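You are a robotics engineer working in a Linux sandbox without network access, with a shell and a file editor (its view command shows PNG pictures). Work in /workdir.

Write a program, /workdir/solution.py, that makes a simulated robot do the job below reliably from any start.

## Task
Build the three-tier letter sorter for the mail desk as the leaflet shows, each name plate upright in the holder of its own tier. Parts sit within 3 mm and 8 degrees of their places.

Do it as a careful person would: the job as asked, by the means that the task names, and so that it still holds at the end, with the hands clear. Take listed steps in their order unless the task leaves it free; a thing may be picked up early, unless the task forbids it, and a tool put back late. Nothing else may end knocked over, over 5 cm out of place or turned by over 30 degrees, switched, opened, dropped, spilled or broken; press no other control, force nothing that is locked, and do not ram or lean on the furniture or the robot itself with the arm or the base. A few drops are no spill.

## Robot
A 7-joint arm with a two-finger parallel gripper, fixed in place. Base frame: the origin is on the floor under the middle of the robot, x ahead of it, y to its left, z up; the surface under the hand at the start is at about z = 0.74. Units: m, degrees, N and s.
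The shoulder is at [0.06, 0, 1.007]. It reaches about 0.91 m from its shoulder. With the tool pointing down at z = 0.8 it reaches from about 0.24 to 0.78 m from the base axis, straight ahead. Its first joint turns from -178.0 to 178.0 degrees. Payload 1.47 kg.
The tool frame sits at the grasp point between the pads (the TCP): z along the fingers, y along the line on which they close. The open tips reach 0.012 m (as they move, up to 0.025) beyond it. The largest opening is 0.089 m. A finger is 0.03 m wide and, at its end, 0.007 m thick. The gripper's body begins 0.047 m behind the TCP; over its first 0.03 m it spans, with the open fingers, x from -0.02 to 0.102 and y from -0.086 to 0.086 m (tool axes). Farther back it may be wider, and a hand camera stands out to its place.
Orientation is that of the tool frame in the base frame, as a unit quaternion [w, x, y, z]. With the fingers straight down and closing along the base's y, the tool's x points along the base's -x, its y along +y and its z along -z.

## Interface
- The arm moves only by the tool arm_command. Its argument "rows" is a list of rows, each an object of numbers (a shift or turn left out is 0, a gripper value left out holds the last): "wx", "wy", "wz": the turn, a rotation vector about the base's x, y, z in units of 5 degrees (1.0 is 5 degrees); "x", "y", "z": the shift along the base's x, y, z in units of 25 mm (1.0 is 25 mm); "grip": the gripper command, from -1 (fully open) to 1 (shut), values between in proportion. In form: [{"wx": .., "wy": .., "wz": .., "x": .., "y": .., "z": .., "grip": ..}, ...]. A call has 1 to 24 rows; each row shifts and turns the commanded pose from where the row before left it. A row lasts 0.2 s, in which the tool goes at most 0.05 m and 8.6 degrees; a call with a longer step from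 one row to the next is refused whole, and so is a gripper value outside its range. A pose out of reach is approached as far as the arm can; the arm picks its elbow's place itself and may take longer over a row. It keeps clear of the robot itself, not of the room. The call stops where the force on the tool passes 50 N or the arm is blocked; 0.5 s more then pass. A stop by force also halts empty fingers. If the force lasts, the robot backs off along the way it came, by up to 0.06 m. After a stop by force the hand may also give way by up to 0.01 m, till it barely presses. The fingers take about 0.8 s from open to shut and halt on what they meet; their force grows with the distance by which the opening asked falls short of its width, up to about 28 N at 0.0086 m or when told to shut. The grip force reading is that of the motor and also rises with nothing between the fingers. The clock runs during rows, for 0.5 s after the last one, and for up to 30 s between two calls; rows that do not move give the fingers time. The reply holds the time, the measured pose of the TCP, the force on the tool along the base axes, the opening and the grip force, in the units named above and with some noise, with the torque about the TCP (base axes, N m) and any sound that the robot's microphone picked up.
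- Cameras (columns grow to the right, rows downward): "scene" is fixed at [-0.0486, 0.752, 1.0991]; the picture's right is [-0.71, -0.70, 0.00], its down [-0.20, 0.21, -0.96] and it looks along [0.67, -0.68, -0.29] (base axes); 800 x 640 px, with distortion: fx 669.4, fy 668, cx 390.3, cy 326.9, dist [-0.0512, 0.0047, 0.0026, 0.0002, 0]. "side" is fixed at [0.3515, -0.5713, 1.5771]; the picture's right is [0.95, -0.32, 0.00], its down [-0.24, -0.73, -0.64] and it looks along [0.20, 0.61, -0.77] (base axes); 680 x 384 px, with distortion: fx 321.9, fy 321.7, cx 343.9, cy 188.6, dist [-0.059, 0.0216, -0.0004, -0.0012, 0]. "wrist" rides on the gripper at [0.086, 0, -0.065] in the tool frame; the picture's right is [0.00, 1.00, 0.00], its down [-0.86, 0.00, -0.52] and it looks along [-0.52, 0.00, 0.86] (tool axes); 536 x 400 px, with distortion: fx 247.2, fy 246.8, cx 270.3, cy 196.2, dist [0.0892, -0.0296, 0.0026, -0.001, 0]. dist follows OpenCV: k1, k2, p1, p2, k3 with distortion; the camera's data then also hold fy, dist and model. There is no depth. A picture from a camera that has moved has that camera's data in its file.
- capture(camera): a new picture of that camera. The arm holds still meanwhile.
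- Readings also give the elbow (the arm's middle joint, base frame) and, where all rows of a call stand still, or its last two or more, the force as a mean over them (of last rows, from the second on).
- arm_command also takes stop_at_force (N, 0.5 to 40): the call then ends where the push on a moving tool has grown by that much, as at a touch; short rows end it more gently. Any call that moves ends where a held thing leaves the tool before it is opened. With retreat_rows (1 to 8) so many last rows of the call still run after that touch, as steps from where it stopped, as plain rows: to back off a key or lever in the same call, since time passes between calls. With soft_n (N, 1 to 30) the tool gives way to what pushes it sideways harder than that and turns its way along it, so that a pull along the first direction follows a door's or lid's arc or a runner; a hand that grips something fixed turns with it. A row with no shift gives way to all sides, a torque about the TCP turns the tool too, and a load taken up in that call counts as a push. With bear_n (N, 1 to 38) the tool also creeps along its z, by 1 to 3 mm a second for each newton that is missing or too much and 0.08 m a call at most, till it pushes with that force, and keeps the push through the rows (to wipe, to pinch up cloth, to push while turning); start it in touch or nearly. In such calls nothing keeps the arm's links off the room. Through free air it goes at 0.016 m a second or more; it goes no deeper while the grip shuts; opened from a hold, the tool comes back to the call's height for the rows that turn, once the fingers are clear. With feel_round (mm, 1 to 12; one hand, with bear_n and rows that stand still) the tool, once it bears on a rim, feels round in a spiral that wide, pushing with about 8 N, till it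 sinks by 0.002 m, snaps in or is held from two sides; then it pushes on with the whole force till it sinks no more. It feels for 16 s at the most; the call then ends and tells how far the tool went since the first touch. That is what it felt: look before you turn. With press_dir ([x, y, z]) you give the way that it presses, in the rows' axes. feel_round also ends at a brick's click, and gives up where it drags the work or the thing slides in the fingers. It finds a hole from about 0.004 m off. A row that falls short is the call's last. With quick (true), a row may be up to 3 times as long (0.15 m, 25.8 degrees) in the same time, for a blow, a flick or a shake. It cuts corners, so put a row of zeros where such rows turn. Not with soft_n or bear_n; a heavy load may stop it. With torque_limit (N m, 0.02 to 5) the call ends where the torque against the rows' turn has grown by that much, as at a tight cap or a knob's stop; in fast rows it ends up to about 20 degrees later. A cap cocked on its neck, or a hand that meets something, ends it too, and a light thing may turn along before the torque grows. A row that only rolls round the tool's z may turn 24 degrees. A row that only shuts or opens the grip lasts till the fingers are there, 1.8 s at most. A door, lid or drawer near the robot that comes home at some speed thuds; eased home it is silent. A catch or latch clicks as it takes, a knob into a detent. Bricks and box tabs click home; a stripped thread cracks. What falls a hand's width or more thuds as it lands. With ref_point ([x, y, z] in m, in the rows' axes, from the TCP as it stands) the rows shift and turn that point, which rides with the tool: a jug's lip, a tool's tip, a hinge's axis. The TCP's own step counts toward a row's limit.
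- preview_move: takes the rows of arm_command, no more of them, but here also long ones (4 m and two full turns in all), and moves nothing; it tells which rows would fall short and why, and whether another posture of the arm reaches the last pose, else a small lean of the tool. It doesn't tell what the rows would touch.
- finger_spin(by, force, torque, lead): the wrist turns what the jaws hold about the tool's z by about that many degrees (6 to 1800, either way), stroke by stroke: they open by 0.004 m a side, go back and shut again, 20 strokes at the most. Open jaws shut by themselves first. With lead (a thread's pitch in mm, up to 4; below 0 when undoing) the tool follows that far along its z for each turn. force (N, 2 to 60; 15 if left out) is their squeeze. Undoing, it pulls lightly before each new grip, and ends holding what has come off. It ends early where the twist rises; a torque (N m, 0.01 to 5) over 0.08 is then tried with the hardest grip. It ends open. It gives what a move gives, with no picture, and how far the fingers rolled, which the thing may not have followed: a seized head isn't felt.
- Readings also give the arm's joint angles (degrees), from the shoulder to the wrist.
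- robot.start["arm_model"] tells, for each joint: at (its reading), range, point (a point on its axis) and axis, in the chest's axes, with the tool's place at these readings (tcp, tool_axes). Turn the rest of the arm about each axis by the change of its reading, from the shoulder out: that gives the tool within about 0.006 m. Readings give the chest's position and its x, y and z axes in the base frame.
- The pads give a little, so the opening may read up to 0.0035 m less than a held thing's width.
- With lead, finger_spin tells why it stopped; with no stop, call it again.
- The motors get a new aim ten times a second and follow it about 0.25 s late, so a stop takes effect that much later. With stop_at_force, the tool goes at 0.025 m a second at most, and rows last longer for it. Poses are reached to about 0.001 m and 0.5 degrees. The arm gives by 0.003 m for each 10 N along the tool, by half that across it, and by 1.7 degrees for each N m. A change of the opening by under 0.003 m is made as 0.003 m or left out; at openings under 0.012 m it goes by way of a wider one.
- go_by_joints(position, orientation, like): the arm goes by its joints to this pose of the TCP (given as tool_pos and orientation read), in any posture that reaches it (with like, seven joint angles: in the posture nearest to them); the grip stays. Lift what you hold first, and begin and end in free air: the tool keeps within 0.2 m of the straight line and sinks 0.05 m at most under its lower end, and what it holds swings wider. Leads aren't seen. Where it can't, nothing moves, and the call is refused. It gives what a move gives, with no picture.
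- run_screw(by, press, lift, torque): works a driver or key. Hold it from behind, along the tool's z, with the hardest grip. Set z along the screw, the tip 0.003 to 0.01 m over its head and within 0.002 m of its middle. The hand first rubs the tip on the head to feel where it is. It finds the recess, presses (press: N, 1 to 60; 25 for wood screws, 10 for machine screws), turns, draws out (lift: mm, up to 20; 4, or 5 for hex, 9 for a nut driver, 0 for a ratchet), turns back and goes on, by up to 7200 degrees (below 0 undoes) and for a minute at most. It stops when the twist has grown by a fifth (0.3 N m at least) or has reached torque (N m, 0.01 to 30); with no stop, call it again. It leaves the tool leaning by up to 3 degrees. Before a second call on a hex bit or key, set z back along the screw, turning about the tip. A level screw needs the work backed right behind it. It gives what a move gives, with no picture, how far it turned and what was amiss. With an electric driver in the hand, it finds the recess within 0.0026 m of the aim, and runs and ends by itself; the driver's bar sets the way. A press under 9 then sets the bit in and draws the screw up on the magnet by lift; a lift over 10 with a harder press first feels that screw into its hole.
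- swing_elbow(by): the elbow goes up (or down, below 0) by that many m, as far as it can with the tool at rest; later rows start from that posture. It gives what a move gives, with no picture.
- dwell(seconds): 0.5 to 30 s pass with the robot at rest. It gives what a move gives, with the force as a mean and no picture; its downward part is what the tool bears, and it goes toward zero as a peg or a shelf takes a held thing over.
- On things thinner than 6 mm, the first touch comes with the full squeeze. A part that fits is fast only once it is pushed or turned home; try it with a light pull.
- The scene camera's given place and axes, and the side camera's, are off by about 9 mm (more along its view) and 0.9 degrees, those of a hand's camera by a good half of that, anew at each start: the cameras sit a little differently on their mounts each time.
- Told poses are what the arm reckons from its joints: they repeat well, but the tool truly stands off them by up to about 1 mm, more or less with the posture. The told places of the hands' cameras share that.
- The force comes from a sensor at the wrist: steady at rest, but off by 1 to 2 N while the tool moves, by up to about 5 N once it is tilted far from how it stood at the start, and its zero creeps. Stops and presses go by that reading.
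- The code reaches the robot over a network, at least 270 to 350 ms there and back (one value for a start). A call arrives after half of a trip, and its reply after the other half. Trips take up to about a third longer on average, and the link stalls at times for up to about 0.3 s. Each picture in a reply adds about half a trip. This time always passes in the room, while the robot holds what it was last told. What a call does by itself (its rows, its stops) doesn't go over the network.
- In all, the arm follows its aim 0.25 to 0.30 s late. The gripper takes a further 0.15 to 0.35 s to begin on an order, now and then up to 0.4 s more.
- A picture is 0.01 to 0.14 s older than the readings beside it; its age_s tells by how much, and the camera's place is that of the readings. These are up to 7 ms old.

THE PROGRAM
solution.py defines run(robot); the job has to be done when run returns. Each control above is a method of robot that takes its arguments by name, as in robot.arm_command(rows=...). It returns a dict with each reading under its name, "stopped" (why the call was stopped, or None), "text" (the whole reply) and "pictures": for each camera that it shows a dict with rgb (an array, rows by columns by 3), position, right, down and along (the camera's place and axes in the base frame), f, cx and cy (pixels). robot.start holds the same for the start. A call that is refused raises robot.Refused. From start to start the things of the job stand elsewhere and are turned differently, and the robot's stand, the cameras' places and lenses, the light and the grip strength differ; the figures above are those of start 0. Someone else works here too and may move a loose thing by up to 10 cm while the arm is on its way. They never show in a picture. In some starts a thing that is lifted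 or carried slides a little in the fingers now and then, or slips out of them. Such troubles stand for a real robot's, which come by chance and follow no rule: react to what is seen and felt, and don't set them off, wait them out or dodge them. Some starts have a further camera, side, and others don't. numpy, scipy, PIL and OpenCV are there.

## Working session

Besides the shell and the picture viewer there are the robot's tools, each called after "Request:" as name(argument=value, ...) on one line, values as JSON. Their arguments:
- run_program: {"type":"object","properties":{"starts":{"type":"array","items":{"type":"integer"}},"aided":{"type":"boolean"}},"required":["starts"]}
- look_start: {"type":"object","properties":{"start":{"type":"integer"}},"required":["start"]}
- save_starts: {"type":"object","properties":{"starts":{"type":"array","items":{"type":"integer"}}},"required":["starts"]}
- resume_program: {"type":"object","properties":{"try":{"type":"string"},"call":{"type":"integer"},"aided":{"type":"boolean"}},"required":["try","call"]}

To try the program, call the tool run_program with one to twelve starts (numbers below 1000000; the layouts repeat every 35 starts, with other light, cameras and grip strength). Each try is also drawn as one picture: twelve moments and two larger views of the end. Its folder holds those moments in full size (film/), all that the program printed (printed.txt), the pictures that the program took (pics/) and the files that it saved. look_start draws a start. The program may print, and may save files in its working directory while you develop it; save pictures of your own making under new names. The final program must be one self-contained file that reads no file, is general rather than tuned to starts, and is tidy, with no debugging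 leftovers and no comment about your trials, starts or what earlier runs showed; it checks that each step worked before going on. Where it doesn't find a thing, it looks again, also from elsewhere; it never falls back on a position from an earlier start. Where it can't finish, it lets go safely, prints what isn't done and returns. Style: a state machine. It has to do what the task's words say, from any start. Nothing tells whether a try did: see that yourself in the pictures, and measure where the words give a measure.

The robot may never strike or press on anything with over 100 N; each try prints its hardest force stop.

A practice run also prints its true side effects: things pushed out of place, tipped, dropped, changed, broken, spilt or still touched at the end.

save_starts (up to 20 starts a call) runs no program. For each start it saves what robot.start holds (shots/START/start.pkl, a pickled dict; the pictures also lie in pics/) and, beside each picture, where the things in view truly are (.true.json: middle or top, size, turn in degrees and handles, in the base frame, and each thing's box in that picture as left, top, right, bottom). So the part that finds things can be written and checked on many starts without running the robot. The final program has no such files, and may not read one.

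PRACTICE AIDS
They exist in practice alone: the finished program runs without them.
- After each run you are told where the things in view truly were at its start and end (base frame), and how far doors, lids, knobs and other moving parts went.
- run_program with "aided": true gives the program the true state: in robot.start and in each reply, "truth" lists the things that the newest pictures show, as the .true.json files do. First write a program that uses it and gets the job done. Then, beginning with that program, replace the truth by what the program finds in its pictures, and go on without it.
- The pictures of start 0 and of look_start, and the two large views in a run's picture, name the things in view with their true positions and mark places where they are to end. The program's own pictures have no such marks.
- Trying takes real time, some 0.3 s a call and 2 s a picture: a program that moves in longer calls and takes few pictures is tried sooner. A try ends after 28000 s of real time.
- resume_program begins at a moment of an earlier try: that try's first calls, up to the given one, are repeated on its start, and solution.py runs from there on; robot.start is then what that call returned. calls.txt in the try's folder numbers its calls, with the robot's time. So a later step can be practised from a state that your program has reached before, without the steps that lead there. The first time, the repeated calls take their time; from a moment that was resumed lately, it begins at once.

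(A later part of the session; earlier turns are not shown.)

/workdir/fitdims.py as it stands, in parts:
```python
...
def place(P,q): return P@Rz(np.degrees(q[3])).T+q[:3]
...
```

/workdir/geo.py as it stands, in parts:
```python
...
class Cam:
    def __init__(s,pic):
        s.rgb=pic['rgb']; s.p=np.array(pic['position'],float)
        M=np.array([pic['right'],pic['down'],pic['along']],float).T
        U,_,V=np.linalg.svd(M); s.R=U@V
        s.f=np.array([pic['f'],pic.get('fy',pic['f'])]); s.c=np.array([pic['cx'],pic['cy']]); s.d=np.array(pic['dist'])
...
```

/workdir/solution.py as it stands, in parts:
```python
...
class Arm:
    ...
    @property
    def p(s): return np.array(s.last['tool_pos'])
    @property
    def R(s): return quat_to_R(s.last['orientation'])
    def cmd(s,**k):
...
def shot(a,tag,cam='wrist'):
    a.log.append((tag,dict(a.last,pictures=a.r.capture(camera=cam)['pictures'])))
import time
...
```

View /workdir/v/a.png

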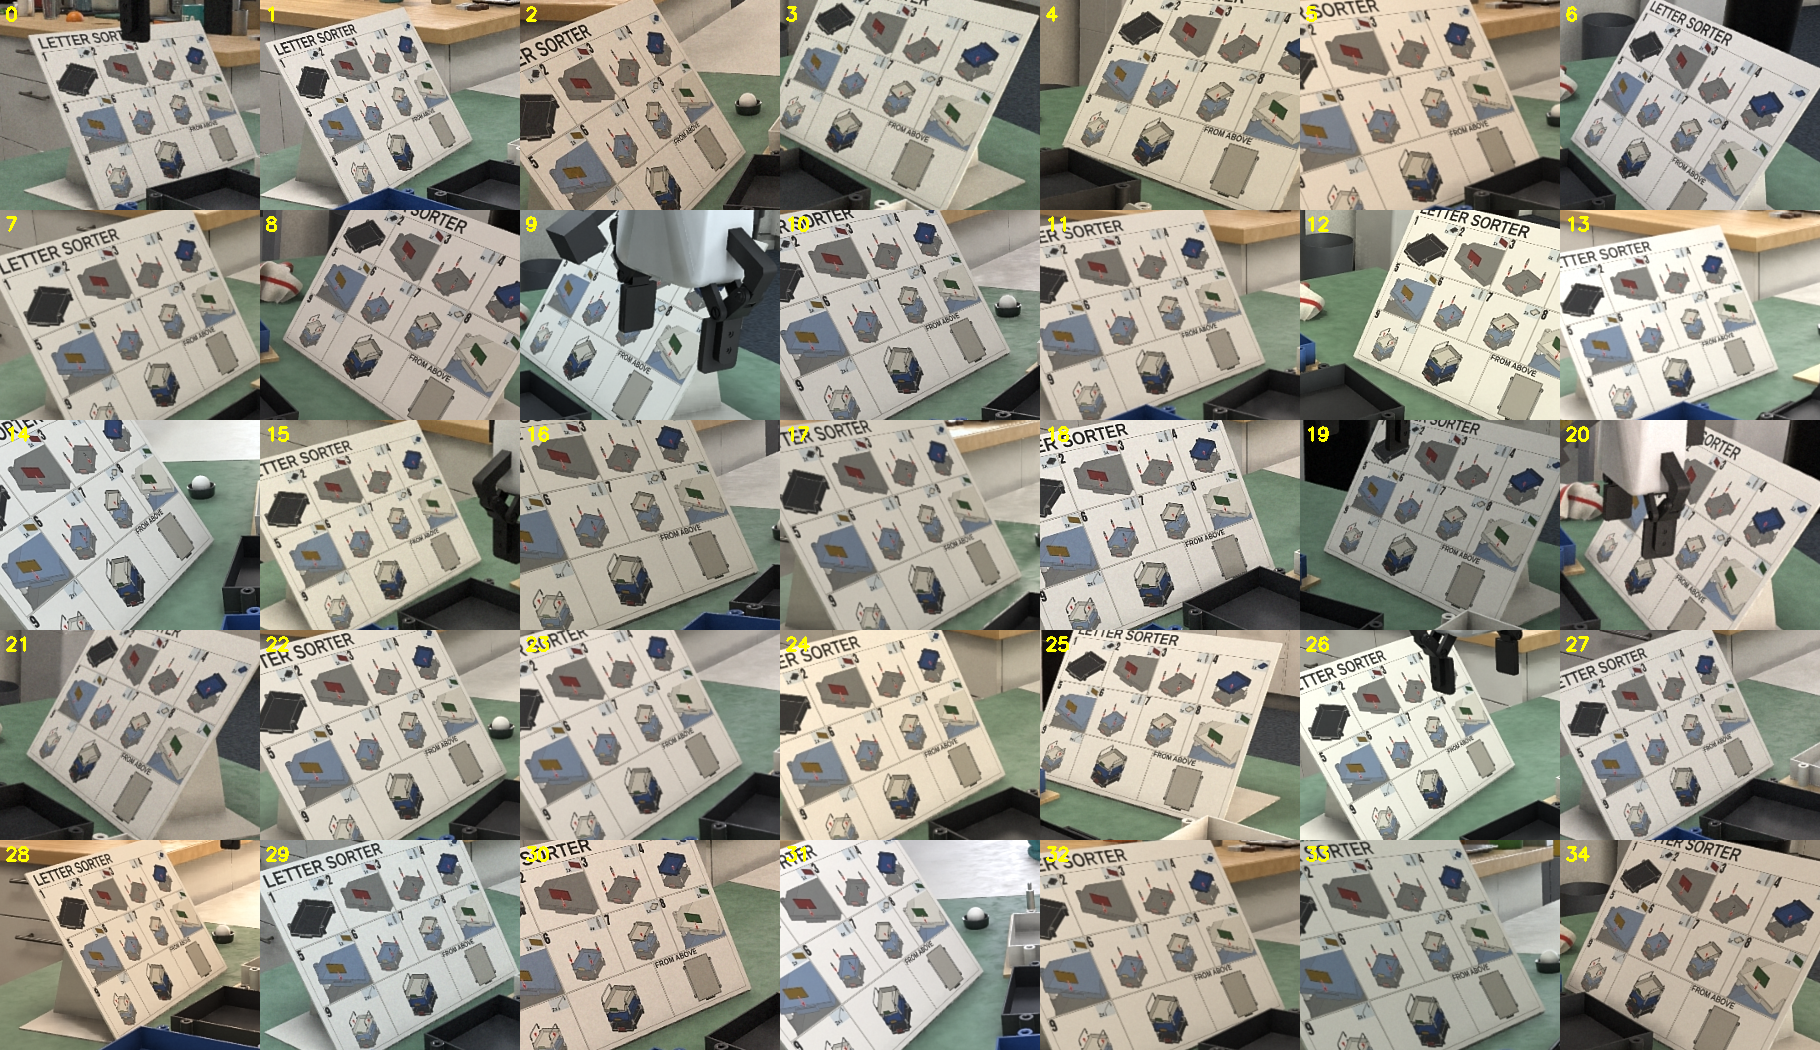

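```bash
mkdir -p /workdir/src; cd /workdir/src; cat > a_head.py <<'E'
"""Builds the three-tier letter sorter in the leaflet's order.

Every part is found by matching its edge model to pictures of the wrist camera.  A state
machine takes the parts one by one: look, grasp, carry, aim, insert, verify.
Lengths are in metres, angles in degrees and poses are 4x4 matrices in the base frame.
"""
import itertools
from dataclasses import dataclass
from enum import Enum, auto

import cv2
import numpy as np
from scipy.spatial.transform import Rotation

MM = 0.001
TABLE_Z = 0.74
BOARD_Z = TABLE_Z + 8 * MM


# ---------------------------------------------------------------- poses

def twist(vector):
    """Pose(s) from a shift and a rotation vector in radians."""
    vector = np.asarray(vector, float)
    result = np.zeros(vector.shape[:-1] + (4, 4))
    result[..., :3, :3] = Rotation.from_rotvec(vector[..., 3:]).as_matrix()
    result[..., :3, 3] = vector[..., :3]
    result[..., 3, 3] = 1
    return result


def untwist(pose):
    return np.r_[pose[:3, 3], Rotation.from_matrix(pose[:3, :3]).as_rotvec()]


def shift(x=0.0, y=0.0, z=0.0):
    return twist([x, y, z, 0, 0, 0])


def turn(x=0.0, y=0.0, z=0.0):
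    return twist(np.r_[0, 0, 0, np.radians([x, y, z])])


def inv(pose):
    return np.linalg.inv(pose)


def apply(pose, points):
    return np.asarray(points) @ pose[:3, :3].T + pose[:3, 3]


def unit(vectors):
    return vectors / np.maximum(np.linalg.norm(vectors, axis=-1, keepdims=True), 1e-12)


def wrap(angle):
    return (angle + 180) % 360 - 180


def yaw_of(pose):
    """Heading of a pose's x axis, read from its y axis so that a pitch does not matter."""
    heading = np.degrees(np.arctan2(pose[1, 1], pose[0, 1]))
    return wrap(heading - 90 if pose[2, 2] > 0 else heading + 90)


def lean_of(pose):
    """Angle between a pose's z axis and the vertical."""
    return np.degrees(np.arccos(min(1.0, abs(pose[2, 2]))))


def level(pose):
    return shift(*pose[:3, 3]) @ turn(z=yaw_of(pose))


def hand_pose(position, yaw, pitch=0.0):
    """Fingers down, the camera toward `yaw`, the tips swung that way by `pitch`."""
    return shift(*position) @ turn(z=yaw) @ turn(x=180) @ turn(y=pitch)


def span(reach, step):
    count = int(round(reach / step))
    return np.arange(-count, count + 1) * step


def grid(x=(0,), y=(0,), z=(0,), rx=(0,), ry=(0,), rz=(0,)):
    """All combinations of the given shifts and turns, as twist vectors."""
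    axes = [x, y, z, np.radians(rx), np.radians(ry), np.radians(rz)]
    return np.stack(np.meshgrid(*axes, indexing="ij"), -1).reshape(-1, 6).astype(float)


def spread(x, y, z, rx, ry, rz):
    """Expected errors of a pose, given in millimetres and degrees."""
    return np.r_[np.array([x, y, z]) * MM, np.radians([rx, ry, rz])]


E
cat > b_shapes.py <<'E'
# ---------------------------------------------------------------- shapes

class Shape:
    """Sharp edges, round rods and convex solids of a thing.  It is built in millimetres."""
    FACES = 14

    def __init__(self, step):
        self.step = step
        self.points, self.tangents = np.zeros((0, 3)), np.zeros((0, 3))
        self.rod_points, self.rod_tangents = np.zeros((0, 3)), np.zeros((0, 3))
        self.rod_radii = np.zeros(0)
        self.solids = np.zeros((0, self.FACES, 4))
        self.hull = np.zeros((0, 3))

    def _along(self, start, end, step):
        start, end = np.array(start, float), np.array(end, float)
        count = max(1, int(round(np.linalg.norm(end - start) / (step or self.step))))
        share = (np.arange(count)[:, None] + 0.5) / count
        return (start + share * (end - start)) * MM, np.tile(unit(end - start), (count, 1))

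    def _edge(self, points, tangents):
        self.points = np.vstack([self.points, points])
        self.tangents = np.vstack([self.tangents, tangents])

    def line(self, start, end, step=None):
        self._edge(*self._along(start, end, step))

    def ring(self, centre, radius, count):
        angle = (np.arange(count) + 0.5) * 2 * np.pi / count
        outward = np.c_[np.cos(angle), np.sin(angle), np.zeros(count)]
        self._edge((centre + radius * outward) * MM, np.cross([0, 0, 1], outward))

    def _solid(self, normals, offsets):
        planes = np.c_[normals, np.asarray(offsets) * MM]
        planes = planes[np.minimum(np.arange(self.FACES), len(planes) - 1)]
        self.solids = np.concatenate([self.solids, planes[None]])

    def block(self, corner, opposite, cut=None):
        """A box, optionally cut by a plane given as (outward normal, point)."""
        low, high = np.minimum(corner, opposite), np.maximum(corner, opposite)
        normals, offsets = np.vstack([np.eye(3), -np.eye(3)]), np.r_[high, -low]
        sides = [np.linspace(a, b, int((b - a) // 12) + 2) for a, b in zip(low, high)]
        points = np.array(list(itertools.product(*sides)))
        if cut:
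            normal = unit(np.array(cut[0], float))
            normals, offsets = np.vstack([normals, normal]), np.r_[offsets, normal @ cut[1]]
            points = points[points @ normal <= offsets[-1] + 1e-6]
        self._solid(normals, offsets)
        self.hull = np.vstack([self.hull, points * MM])

    def rod(self, start, end, radius, step=None):
        points, tangents = self._along(start, end, step)
        self.rod_points = np.vstack([self.rod_points, points])
        self.rod_tangents = np.vstack([self.rod_tangents, tangents])
        self.rod_radii = np.r_[self.rod_radii, np.full(len(points), radius * MM)]
        axis = tangents[0]
        across = unit(np.cross(axis, np.eye(3)[np.argmin(abs(axis))]))
        angle = np.arange(12)[:, None] * np.pi / 6
        sides = np.cos(angle) * across + np.sin(angle) * np.cross(axis, across)
        self._solid(np.vstack([sides, axis, -axis]),
                    np.r_[sides @ start + 0.96 * radius, axis @ end, -axis @ start])
        stations = np.linspace(start, end, int(np.linalg.norm(np.subtract(end, start)) // 12) + 2)
        self.hull = np.vstack([self.hull, (stations[:, None] + radius * sides[::3]).reshape(-1, 3) * MM])

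    def outline(self, eye):
        """Points and directions of all edges and rod contours, as seen from `eye`."""
        sight = eye - self.rod_points
        sight -= (sight * self.rod_tangents).sum(1, keepdims=True) * self.rod_tangents
        sine = np.minimum(self.rod_radii / np.maximum(np.linalg.norm(sight, axis=1), 1e-9), 1)[:, None]
        centre = self.rod_points + unit(sight) * sine * self.rod_radii[:, None]
        aside = unit(np.cross(sight, self.rod_tangents)) * np.sqrt(1 - sine ** 2) * self.rod_radii[:, None]
        return (np.vstack([self.points, centre + aside, centre - aside]),
                np.vstack([self.tangents, self.rod_tangents, self.rod_tangents]))

    def hides(self, eye, points):
        """Which of the points lie behind or within this shape."""
        room = self.solids[..., 3] - 0.2 * MM - self.solids[..., :3] @ eye
        rate = ((points - eye) @ self.solids[..., :3].reshape(-1, 3).T).reshape(len(points), *room.shape)
        crossing = room / np.where(rate == 0, 1e-12, rate)
        enter = np.where(rate < 0, crossing, 0).max(2, initial=0)
        leave = np.where(rate >= 0, crossing, 1).min(2, initial=1)
        return (enter < leave).any(1)


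BOSSES = [(x, y) for x in (85, -85) for y in (94, -94)]


def tray_shape():
    """Origin under the middle of the floor; the name plate's holder lies toward -x."""
    shape = Shape(step=8)
    for side in (1, -1):
        for y in (86 * side, 83 * side):
            shape.line((-100, y, 40), (120, y, 40))
            shape.line((-120, y, 14), (-100, y, 40))
        shape.line((-120, 86 * side, 0), (120, 86 * side, 0), 16)
        shape.line((-117, 83 * side, 4.3), (117, 83 * side, 4.3), 16)
        shape.line((120, 86 * side, 0), (120, 86 * side, 40))
        shape.line((-120, 86 * side, 0), (-120, 86 * side, 14))
        shape.line((-130.4, 34 * side, 13), (-120, 34 * side, 13), 4)
        shape.line((-130.4, 34 * side, 0), (-130.4, 34 * side, 13), 4)
        shape.line((-127, 30.6 * side, 12.6), (-123.4, 30.6 * side, 12.6), 2)
        shape.block((-120, 83 * side, 0), (120, 86 * side, 40), cut=((-26, 0, 20), (-100, 0, 40)))
    for x, z, step in ((120, 40, 8), (117, 40, 8), (120, 0, 16), (117, 4.3, 16),
                       (-120, 14, 8), (-117, 14, 8), (-120, 0, 8), (-117, 4.3, 16)):
        shape.line((x, -85, z), (x, 85, z), step)
    for x, z in ((-130.4, 0), (-130.4, 13), (-127.1, 12.6), (-123.3, 12.6)):
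        shape.line((x, -31, z), (x, 31, z), 5)
    for x, y in BOSSES:
        shape.ring((x, y, 39.8), 9.5, 16)
        shape.ring((x, y, 39.2), 4.0, 12)
        shape.rod((x, y, 0), (x, y, 39), 9.5)
    shape.block((-120, -86, 0), (120, 86, 4))
    shape.block((117, -86, 0), (120, 86, 40))
    shape.block((-120, -86, 0), (-117, 86, 14))
    shape.block((-130.4, -34, 0), (-120, 34, 12.6))
    return shape


def add_sleeve(shape, x, top):
    """The wooden sleeve in which a pin stands on the kit's board."""
    shape.rod((x, 0, top - 18), (x, 0, top), 9.5)
    shape.ring((x, 0, top - 18), 9.5, 16)
    shape.ring((x, 0, top), 9.5, 16)


def riser_shape(sleeved=False):
    """Origin in the middle, z along the pins."""
    shape = Shape(step=4)
    shape.rod((0, 0, -20), (0, 0, 20), 7.5)
    for end in (1, -1):
        shape.rod((0, 0, 20 * end), (0, 0, 34 * end), 4)
        shape.ring((0, 0, 20 * end), 7.5, 20)
        shape.ring((0, 0, 20 * end), 4, 10)
        shape.ring((0, 0, 34 * end), 4, 12)
        shape.ring((0, 0, 36 * end), 2.5, 8)
    if sleeved:
        add_sleeve(shape, 0, -20)
    return shape


def hoop_shape(sleeved=False):
    """Origin midway between the tips of the legs, x along the bar."""
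    shape = Shape(step=5)
    shape.rod((-65, 0, 59), (65, 0, 59), 4, 8)
    for side in (1, -1):
        bend = [(side * (65 + 20 * np.sin(a)), 0, 39 + 20 * np.cos(a)) for a in np.linspace(0, np.pi / 2, 7)]
        for start, end in zip(bend, bend[1:]):
            shape.rod(start, end, 4)
        x = 85 * side
        shape.rod((x, 0, 20), (x, 0, 39), 4)
        shape.rod((x, 0, 16), (x, 0, 20), 7.5)
        shape.rod((x, 0, 0), (x, 0, 16), 4)
        shape.ring((x, 0, 20), 7.5, 20)
        shape.ring((x, 0, 16), 7.5, 12)
        if sleeved:
            add_sleeve(shape, x, 16)
    return shape


def plate_shape(exposed_from=-15):
    """Origin in the middle, x along the lettering and z up it."""
    shape = Shape(step=4)
    for a in (1, -1):
        for z in (15, -15) if exposed_from == -15 else (15,):
            shape.line((-30, 1.5 * a, z), (30, 1.5 * a, z))
            shape.line((30 * a, -0.9, z), (30 * a, 0.9, z), 0.45)
        for b in (1, -1):
            shape.line((30 * a, 1.5 * b, exposed_from), (30 * a, 1.5 * b, 15), 3)
    shape.block((-30, -1.5, -15), (30, 1.5, 15))
    return shape


def tip_reach(opening):
    """How far the fingertips stand out beyond the TCP; the fingers swing on 55 mm links."""
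    return np.sqrt((55 * MM) ** 2 - (opening / 2 - 9 * MM) ** 2) - 30 * MM


def hand_shape(opening, with_body=True):
    """The gripper in the tool frame."""
    shape = Shape(step=8)
    tip, gap = tip_reach(opening) / MM, opening / 2 / MM
    for side in (1, -1):
        shape.block((-16, side * (gap - 0.5), tip + 0.8), (16, side * (gap + 8), tip - 22))
        shape.block((-16, side * (gap - 0.5), tip - 18), (16, side * (gap + 15), tip - 42))
        shape.block((-19, side * (gap + 3), tip - 38), (19, side * (gap + 27), tip - 55))
        shape.block((-19, side * (gap + 3), tip - 50), (19, side * (gap + 42), tip - 75))
    if with_body:
        shape.block((-24, -55, -47), (24, 55, -110))
        shape.block((-45, -45, -110), (45, 45, -200))
        shape.block((24, -25, -47), (102, 25, -90))
    return shape


TRAY, RISER, HOOP, PLATE = tray_shape(), riser_shape(), hoop_shape(), plate_shape()
STORED_RISER, STORED_HOOP = riser_shape(sleeved=True), hoop_shape(sleeved=True)
STANDING_PLATE = plate_shape(exposed_from=-4)


E
cat > c_vision.py <<'E'
# ---------------------------------------------------------------- pictures

def told_pose(picture):
    left, _, right = np.linalg.svd(np.array([picture["right"], picture["down"], picture["along"]], float).T)
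    pose = shift(*picture["position"])
    pose[:3, :3] = left @ right
    return pose


def tool_pose(reply):
    w, x, y, z = reply["orientation"]
    return twist(np.r_[reply["tool_pos"], Rotation.from_quat([x, y, z, w]).as_rotvec()])


def sample(image, pixels, method=cv2.INTER_LINEAR):
    """Values of an image at a two-dimensional array of pixel positions."""
    return cv2.remap(image, pixels.astype(np.float32), None, method, borderMode=cv2.BORDER_CONSTANT)


def thin_edges(image, valid):
    """Edges one pixel wide; the two channels hold strength times the doubled direction."""
    gx, gy = (cv2.Sobel(image, cv2.CV_32F, *order, scale=1 / 8) for order in ((1, 0), (0, 1)))
    cos2, sin2 = (gx * gx - gy * gy).sum(2), (2 * gx * gy).sum(2)
    power = np.hypot(cos2, sin2) + 1e-6
    angle = 0.5 * np.arctan2(sin2, cos2)
    here = np.dstack(np.meshgrid(np.arange(image.shape[1]), np.arange(image.shape[0])))
    across = np.dstack([np.cos(angle), np.sin(angle)])
    crest = (power >= sample(power, here + across)) & (power >= sample(power, here - across))
    return (np.dstack([cos2, sin2]) * (crest * valid / (power + 25))[..., None]).astype(np.float32)


def widen(edges, blur):
    return cv2.GaussianBlur(edges, (0, 0), blur) * np.float32(blur * np.sqrt(2 * np.pi))


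def doubled(directions):
    x, y = directions[..., 0], directions[..., 1]
    return np.stack([x * x - y * y, 2 * x * y], -1)


class HandCamera:
    """The wrist camera's lens, its told mount on the tool and the measured error of that."""

    def __init__(self, start):
        picture = start["pictures"]["wrist"]
        self.mount = inv(tool_pose(start)) @ told_pose(picture)
        self.error = np.eye(4)
        self.focal = float(picture["f"])
        self.centre = np.array([picture["cx"], picture["cy"]], float)
        height, width = picture["rgb"].shape[:2]
        lens = np.array([[self.focal, 0, self.centre[0]],
                         [0, picture.get("fy", self.focal), self.centre[1]], [0, 0, 1]])
        self.pinhole = lens.copy()
        self.pinhole[1, 1] = self.focal
        self.lookup, _ = cv2.initUndistortRectifyMap(
            lens, np.array(picture.get("dist", np.zeros(5)), float), None, self.pinhole, (width, height), cv2.CV_32FC2)
        self.valid = ((self.lookup > 3) & (self.lookup < (width - 4, height - 4))).all(2).astype(np.float32)


class View:
    """One picture of the wrist camera, freed of distortion."""

    def __init__(self, camera, picture, opening):
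        self.camera = camera
        self.told = told_pose(picture)
        self.tool = self.told @ inv(camera.mount)
        self.fingers = hand_shape(opening, with_body=False)
        smooth = cv2.GaussianBlur(np.asarray(picture["rgb"], np.float32), (0, 0), 0.55)
        self.image = cv2.remap(smooth, camera.lookup, None, cv2.INTER_CUBIC, borderMode=cv2.BORDER_REPLICATE)
        self._edges = {}

    @property
    def pose(self):
        return self.told @ self.camera.error

    def edges(self, blur):
        if blur not in self._edges:
            self._edges[blur] = (widen(self.edges(0), blur) if blur
                                 else thin_edges(cv2.GaussianBlur(self.image, (0, 0), 0.5), self.camera.valid))
        return self._edges[blur]

    def pixels(self, local):
        """Where points given in the camera's frame appear."""
        return local[..., :2] / np.maximum(local[..., 2:], 0.01) * self.camera.focal + self.camera.centre

    def shows(self, points, screens=()):
        """Which points are in the picture and hidden by neither the fingers nor the (shape, pose) screens."""
        local = apply(inv(self.pose), points)
        shown = local[:, 2] > 0.02
        if shown.any():
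            shown &= sample(self.camera.valid, self.pixels(local)[None])[0] > 0.99
        for shape, pose in [(self.fingers, self.tool), *screens]:
            back = inv(pose)
            shown[shown] = ~shape.hides(apply(back, self.pose[:3, 3]), apply(back, points[shown]))
        return shown

    def colours(self, points):
        return sample(self.image, self.pixels(apply(inv(self.pose), points))[None])[0]

    def outline(self, shape, pose, screens=()):
        """The visible edge points of a shape (in its own frame) and their normals in the picture."""
        points, tangents = shape.outline(apply(inv(pose), self.pose[:3, 3]))
        shown = self.shows(apply(pose, points), [(shape, pose), *screens])
        points, tangents, to_camera = points[shown], tangents[shown], inv(self.pose) @ pose
        along = unit(self.pixels(apply(to_camera, points + 1e-4 * tangents)) - self.pixels(apply(to_camera, points)))
        return points, along[:, ::-1] * (-1, 1)

    def nearest_edges(self, pixels, normals, reach):
        """Offset along each normal to the likeliest edge, and a weight from 0 to 1 for it."""
        steps = span(2 * reach + 1.5, 0.5)
        rays = pixels[:, None] + steps[:, None] * normals[:, None]
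        sideways = normals[:, None, ::-1] * (-1.2, 1.2)
        profile = sum(sample(self.image, rays + k * sideways, cv2.INTER_CUBIC) for k in (-1, 0, 1)) / 3
        slope, steps = np.linalg.norm(profile[:, 2:] - profile[:, :-2], axis=2), steps[2:-2]
        before, middle, after = slope[:, :-2], slope[:, 1:-1], slope[:, 2:]
        strength = np.where((middle > before) & (middle >= after), middle ** 2 / (middle ** 2 + 36), 0)
        best = np.arange(len(pixels)), (strength * np.exp(-0.5 * (steps / reach) ** 2)).argmax(1)
        bend = np.minimum(before[best] - 2 * middle[best] + after[best], -1e-6)
        return steps[best[1]] + np.clip(0.25 * (before[best] - after[best]) / bend, -0.5, 0.5), strength[best]

    def from_above(self, height, corner, size, cell):
        """The picture laid onto a level plane, and where that is covered."""
        plane = np.array([[cell, 0, corner[0]], [0, cell, corner[1]], [0, 0, height], [0, 0, 1]])
        warp = self.camera.pinhole @ inv(self.pose)[:3] @ plane
        flags = cv2.INTER_LINEAR | cv2.WARP_INVERSE_MAP
        image, valid = (cv2.warpPerspective(layer, warp, size, flags=flags)
                        for layer in (self.image, self.camera.valid))
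        depth = warp[2, 0] * np.arange(size[0]) + warp[2, 1] * np.arange(size[1])[:, None] + warp[2, 2]
        return image, cv2.erode(valid * (depth > 0), np.ones((3, 3)))


# ---------------------------------------------------------------- fitting shapes to pictures

class Match:
    """A shape's visible edge points in one view, each paired with an edge of the picture."""

    def __init__(self, view, shape, pose, screens, reach):
        self.view = view
        self.points, self.normals = view.outline(shape, pose, screens)
        self.targets, self.weights = np.zeros((0, 2)), np.zeros(0)
        if len(self.points):
            pixels = view.pixels(apply(inv(view.pose) @ pose, self.points))
            offsets, self.weights = view.nearest_edges(pixels, self.normals, reach)
            self.targets = pixels + offsets[:, None] * self.normals

    def equations(self, pose, frame, tolerance):
        """Misses in pixels, their robust weights, and their slopes against twists of `frame` and the camera."""
        to_camera = inv(self.view.pose) @ pose
        local = apply(to_camera, self.points)
        misses = ((self.view.pixels(local) - self.targets) * self.normals).sum(1)
        pull = np.c_[self.normals, -(self.normals * local[:, :2]).sum(1) / local[:, 2]]
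        pull *= self.view.camera.focal / local[:, 2:]
        inner = pull @ (to_camera @ frame)[:3, :3]
        return (misses, self.weights / (1 + (misses / tolerance) ** 2),
                np.c_[inner, np.cross(apply(inv(frame), self.points), inner)], -np.c_[pull, np.cross(local, pull)])


@dataclass
class Fit:
    pose: np.ndarray
    support: float
    count: int


def scan(views, shape, pose, twists, screens=(), blur=1.2, frame=np.eye(4)):
    """How well the pictures' edges agree with the shape after each twist of `frame` (0 to 1)."""
    moves = frame @ twist(twists) @ inv(frame)
    total, count = np.zeros(len(twists)), 0
    for view in views:
        points, normals = view.outline(shape, pose, screens)
        if len(points):
            poses = (inv(view.pose) @ pose @ moves).astype(np.float32)
            local = points.astype(np.float32) @ poses[:, :3, :3].transpose(0, 2, 1) + poses[:, None, :3, 3]
            total += np.clip((sample(view.edges(blur), view.pixels(local)) * doubled(normals)).sum(2), -0.2, 1).sum(1)
            count += len(points)
    return total / max(count, 1)


def fit(views, shape, expected, errors, screens=(), start=None, frame=np.eye(4), reaches=(2.5, 1.6, 1.1)):
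    """Refines a pose by its edges.  `errors` tells how far it may stray from `expected`, in `frame`."""
    pose = expected if start is None else start
    for reach in reaches:
        matches = [Match(view, shape, pose, screens, reach) for view in views]
        for _ in range(4):
            normal = np.diag(errors ** -2.0)
            right = normal @ untwist(inv(expected @ frame) @ pose @ frame)
            for match in matches:
                misses, weights, slopes, _ = match.equations(pose, frame, 0.45 * reach)
                normal = normal + 2 * (slopes.T * weights) @ slopes
                right = right + 2 * (slopes.T * weights) @ misses
            pose = pose @ frame @ twist(-np.linalg.solve(normal, right)) @ inv(frame)
    weights = np.concatenate([match.equations(pose, frame, 1.0)[1] for match in matches])
    return Fit(pose, weights.sum() / max(len(weights), 1), len(weights))


def locate(views, shape, guess, errors, twists, screens=(), blur=1.2, frame=np.eye(4)):
    """Scans round a guess, then refines the best place."""
    best = twists[scan(views, shape, guess, twists, screens, blur, frame).argmax()]
    start = guess @ frame @ twist(best) @ inv(frame)
    return fit(views, shape, start, errors, screens, frame=frame)


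def calibrate(camera, sightings, poses):
    """Solves for the camera's mounting error and the trays' poses, from {(tray, view): rough pose}."""
    names = list(poses)
    errors = np.concatenate([spread(5, 5, 5, 1, 1, 1)] + [spread(50, 50, 0.7, 0.02, 0.02, 20)] * len(names))
    expected, poses = dict(poses), dict(poses)
    for reach in (1.6, 2.0, 1.5, 1.1, 1.1):
        matches = [(name, Match(view, TRAY, rough if reach == 1.6 else poses[name], (), reach))
                   for (name, view), rough in sightings.items()]
        for tolerance in (8, 4, 2, 1, 0.7) if reach == 1.6 else (0.45 * reach,) * 3:
            normal = np.diag(errors ** -2.0)
            right = normal @ np.concatenate([untwist(camera.error)]
                                            + [untwist(inv(expected[name]) @ poses[name]) for name in names])
            for name, match in matches:
                misses, weights, of_tray, of_camera = match.equations(poses[name], np.eye(4), tolerance)
                slopes = np.c_[of_camera, of_tray]
                at = np.r_[0:6, np.arange(6) + 6 * (1 + names.index(name))]
                normal[np.ix_(at, at)] += 0.2 * (slopes.T * weights) @ slopes
                right[at] += 0.2 * (slopes.T * weights) @ misses
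            steps = twist(-np.linalg.solve(normal, right).reshape(-1, 6))
            camera.error = camera.error @ steps[0]
            poses = {name: poses[name] @ step for name, step in zip(names, steps[1:])}
    return poses


E
cat > e_arm.py <<'E'
# ---------------------------------------------------------------- the arm

SHOULDER = np.array([0.06, 0.0, 1.007])
FULL_OPENING = 0.0888


def bearing(position):
    return np.degrees(np.arctan2(position[1] - SHOULDER[1], position[0] - SHOULDER[0]))


def wrist_turn(pose):
    """Turn of the hand from the middle of the last joint's range."""
    return wrap(yaw_of(pose) - bearing(pose[:3, 3]))


def reach_margin(pose):
    """How much farther the wrist could go out or in; below zero the pose is out of reach."""
    axis = pose[:3, 2]
    flange = pose[:3, 3] - 0.247 * axis - SHOULDER
    outward = flange - (0, 0, 0.15)
    distance = np.linalg.norm(flange - 0.076 * unit(outward - (outward @ axis) * axis))
    return min(0.64 - distance, distance - 0.13)


class Arm:
    """Moves the tool through poses and keeps track of what it was last told."""

    def __init__(self, robot):
        self.robot = robot
        self.reply = robot.start
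        self.aim = self.pose
        self.camera = HandCamera(robot.start)

    @property
    def pose(self):
        return tool_pose(self.reply)

    @property
    def opening(self):
        return self.reply["grip_width"]

    @property
    def force(self):
        return np.array(self.reply["ft_force"])

    def look(self):
        return View(self.camera, self.robot.capture(camera="wrist")["pictures"]["wrist"], self.opening)

    def move(self, *legs, opening=None, touch=None):
        """Runs (pose, metres a row) legs in straight lines.  True unless something stopped the tool."""
        rows, aims = [], [self.aim]
        for goal, pace in legs:
            way = np.r_[goal[:3, 3] - aims[-1][:3, 3], untwist(goal @ inv(aims[-1]))[3:]]
            count = max(1, int(np.ceil(max(np.linalg.norm(way[:3]) / pace,
                                           np.degrees(np.linalg.norm(way[3:])) / min(8.4, 300 * pace)) - 1e-6)))
            values = np.r_[way[:3] / 0.025, np.degrees(way[3:]) / 5] / count
            for _ in range(count):
                rows.append(dict(zip(("x", "y", "z", "wx", "wy", "wz"), values.tolist())))
                position = aims[-1][:3, 3] + way[:3] / count
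                aims.append(twist(np.r_[0, 0, 0, way[3:] / count]) @ aims[-1])
                aims[-1][:3, 3] = position
        if opening is not None:
            rows[0]["grip"] = self._grip_value(opening)
        options = {"stop_at_force": touch} if touch else {}
        for first in range(0, len(rows), 24):
            self.reply = self.robot.arm_command(rows=rows[first:first + 24], **options)
            self.aim = aims[min(first + 24, len(rows))]
            if self.reply["stopped"] or np.linalg.norm(self.aim[:3, 3] - self.pose[:3, 3]) > 6 * MM:
                self.aim = self.pose
                return False
        return True

    def grip(self, opening):
        self.reply = self.robot.arm_command(rows=[{"grip": self._grip_value(opening)}])

    @staticmethod
    def _grip_value(opening):
        return float(np.clip(1 - 2 * opening / FULL_OPENING, -1, 1))

    def raise_elbow(self):
        """Brings a drifted elbow back over the arm, where reach and wrist range are largest."""
        if abs(self.reply["joint angles"][2]) > 25:
            self.reply = self.robot.swing_elbow(by=0.2)
            self.aim = self.pose


E
cd ..; cat > devlog.py <<'E'


import pickle as _pk, time as _tm
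class _Logged:
    def __init__(s, robot):
        s._r = robot; s.start = robot.start; s.Refused = robot.Refused; s.log = [('start', {}, robot.start, 0)]; s.t0=_tm.time()
    def __getattr__(s, name):
        def call(**k):
            r = getattr(s._r, name)(**k); s.log.append((name, k, r, _tm.time()-s.t0)); return r
        return call
_run = run
def run(robot):
    r = _Logged(robot)
    try:
        _run(r)
    finally:
        _pk.dump(r.log, open('log.pkl', 'wb'))
E
cat src/a_head.py src/b_shapes.py src/c_vision.py src/e_arm.py > solution.py; cat >> solution.py <<'E'
def run(robot):
    a=Arm(robot)
    def go(p,yaw,pitch):
        T=hand_pose(p,yaw,pitch); t0,t1=wrist_turn(a.aim),wrist_turn(T)
        m=(a.aim[:3,3]+T[:3,3])/2; m[2]=max(a.aim[2,3],T[2,3])
        ok=a.move((hand_pose(m,bearing(m)+(t0+t1)/2,pitch),0.048),(T,0.048)); print(ok,a.reply['t'],a.reply['joint angles'],np.round(untwist(inv(a.aim)@a.pose)*1e3,1))
    def see(P,d,yaw,pitch):
        T=hand_pose((0,0,0),yaw,pitch)@a.camera.mount
        go(np.array(P)-T[:3,3]-d*T[:3,2],yaw,pitch); a.look()
    tr={t['name'].split()[0]:np.array(t['centre']) for t in robot.start['truth'] if 'letter' in t['name']}
    go((0.52,0.3,1.07),20,12);a.raise_elbow();print(a.reply['t'],a.reply['joint angles']);a.look()
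    go((0.52,-0.17,1.07),-10,12);a.look()
    for n,s in (('white',-1),('blue',1)):
        P=tr[n]+[-0.03,0.05*s,0]
        for d in (-60,60): see(P,0.3,bearing(P)+d*s*-1,12)
    see(tr['blue']+[0,-0.05,0],0.17,bearing(tr['blue'])+100,0)
    see(tr['blue']+[0,-0.05,0],0.17,bearing(tr['blue'])-80,0)
E
cat devlog.py >> solution.py
```

```text
(no output)
```

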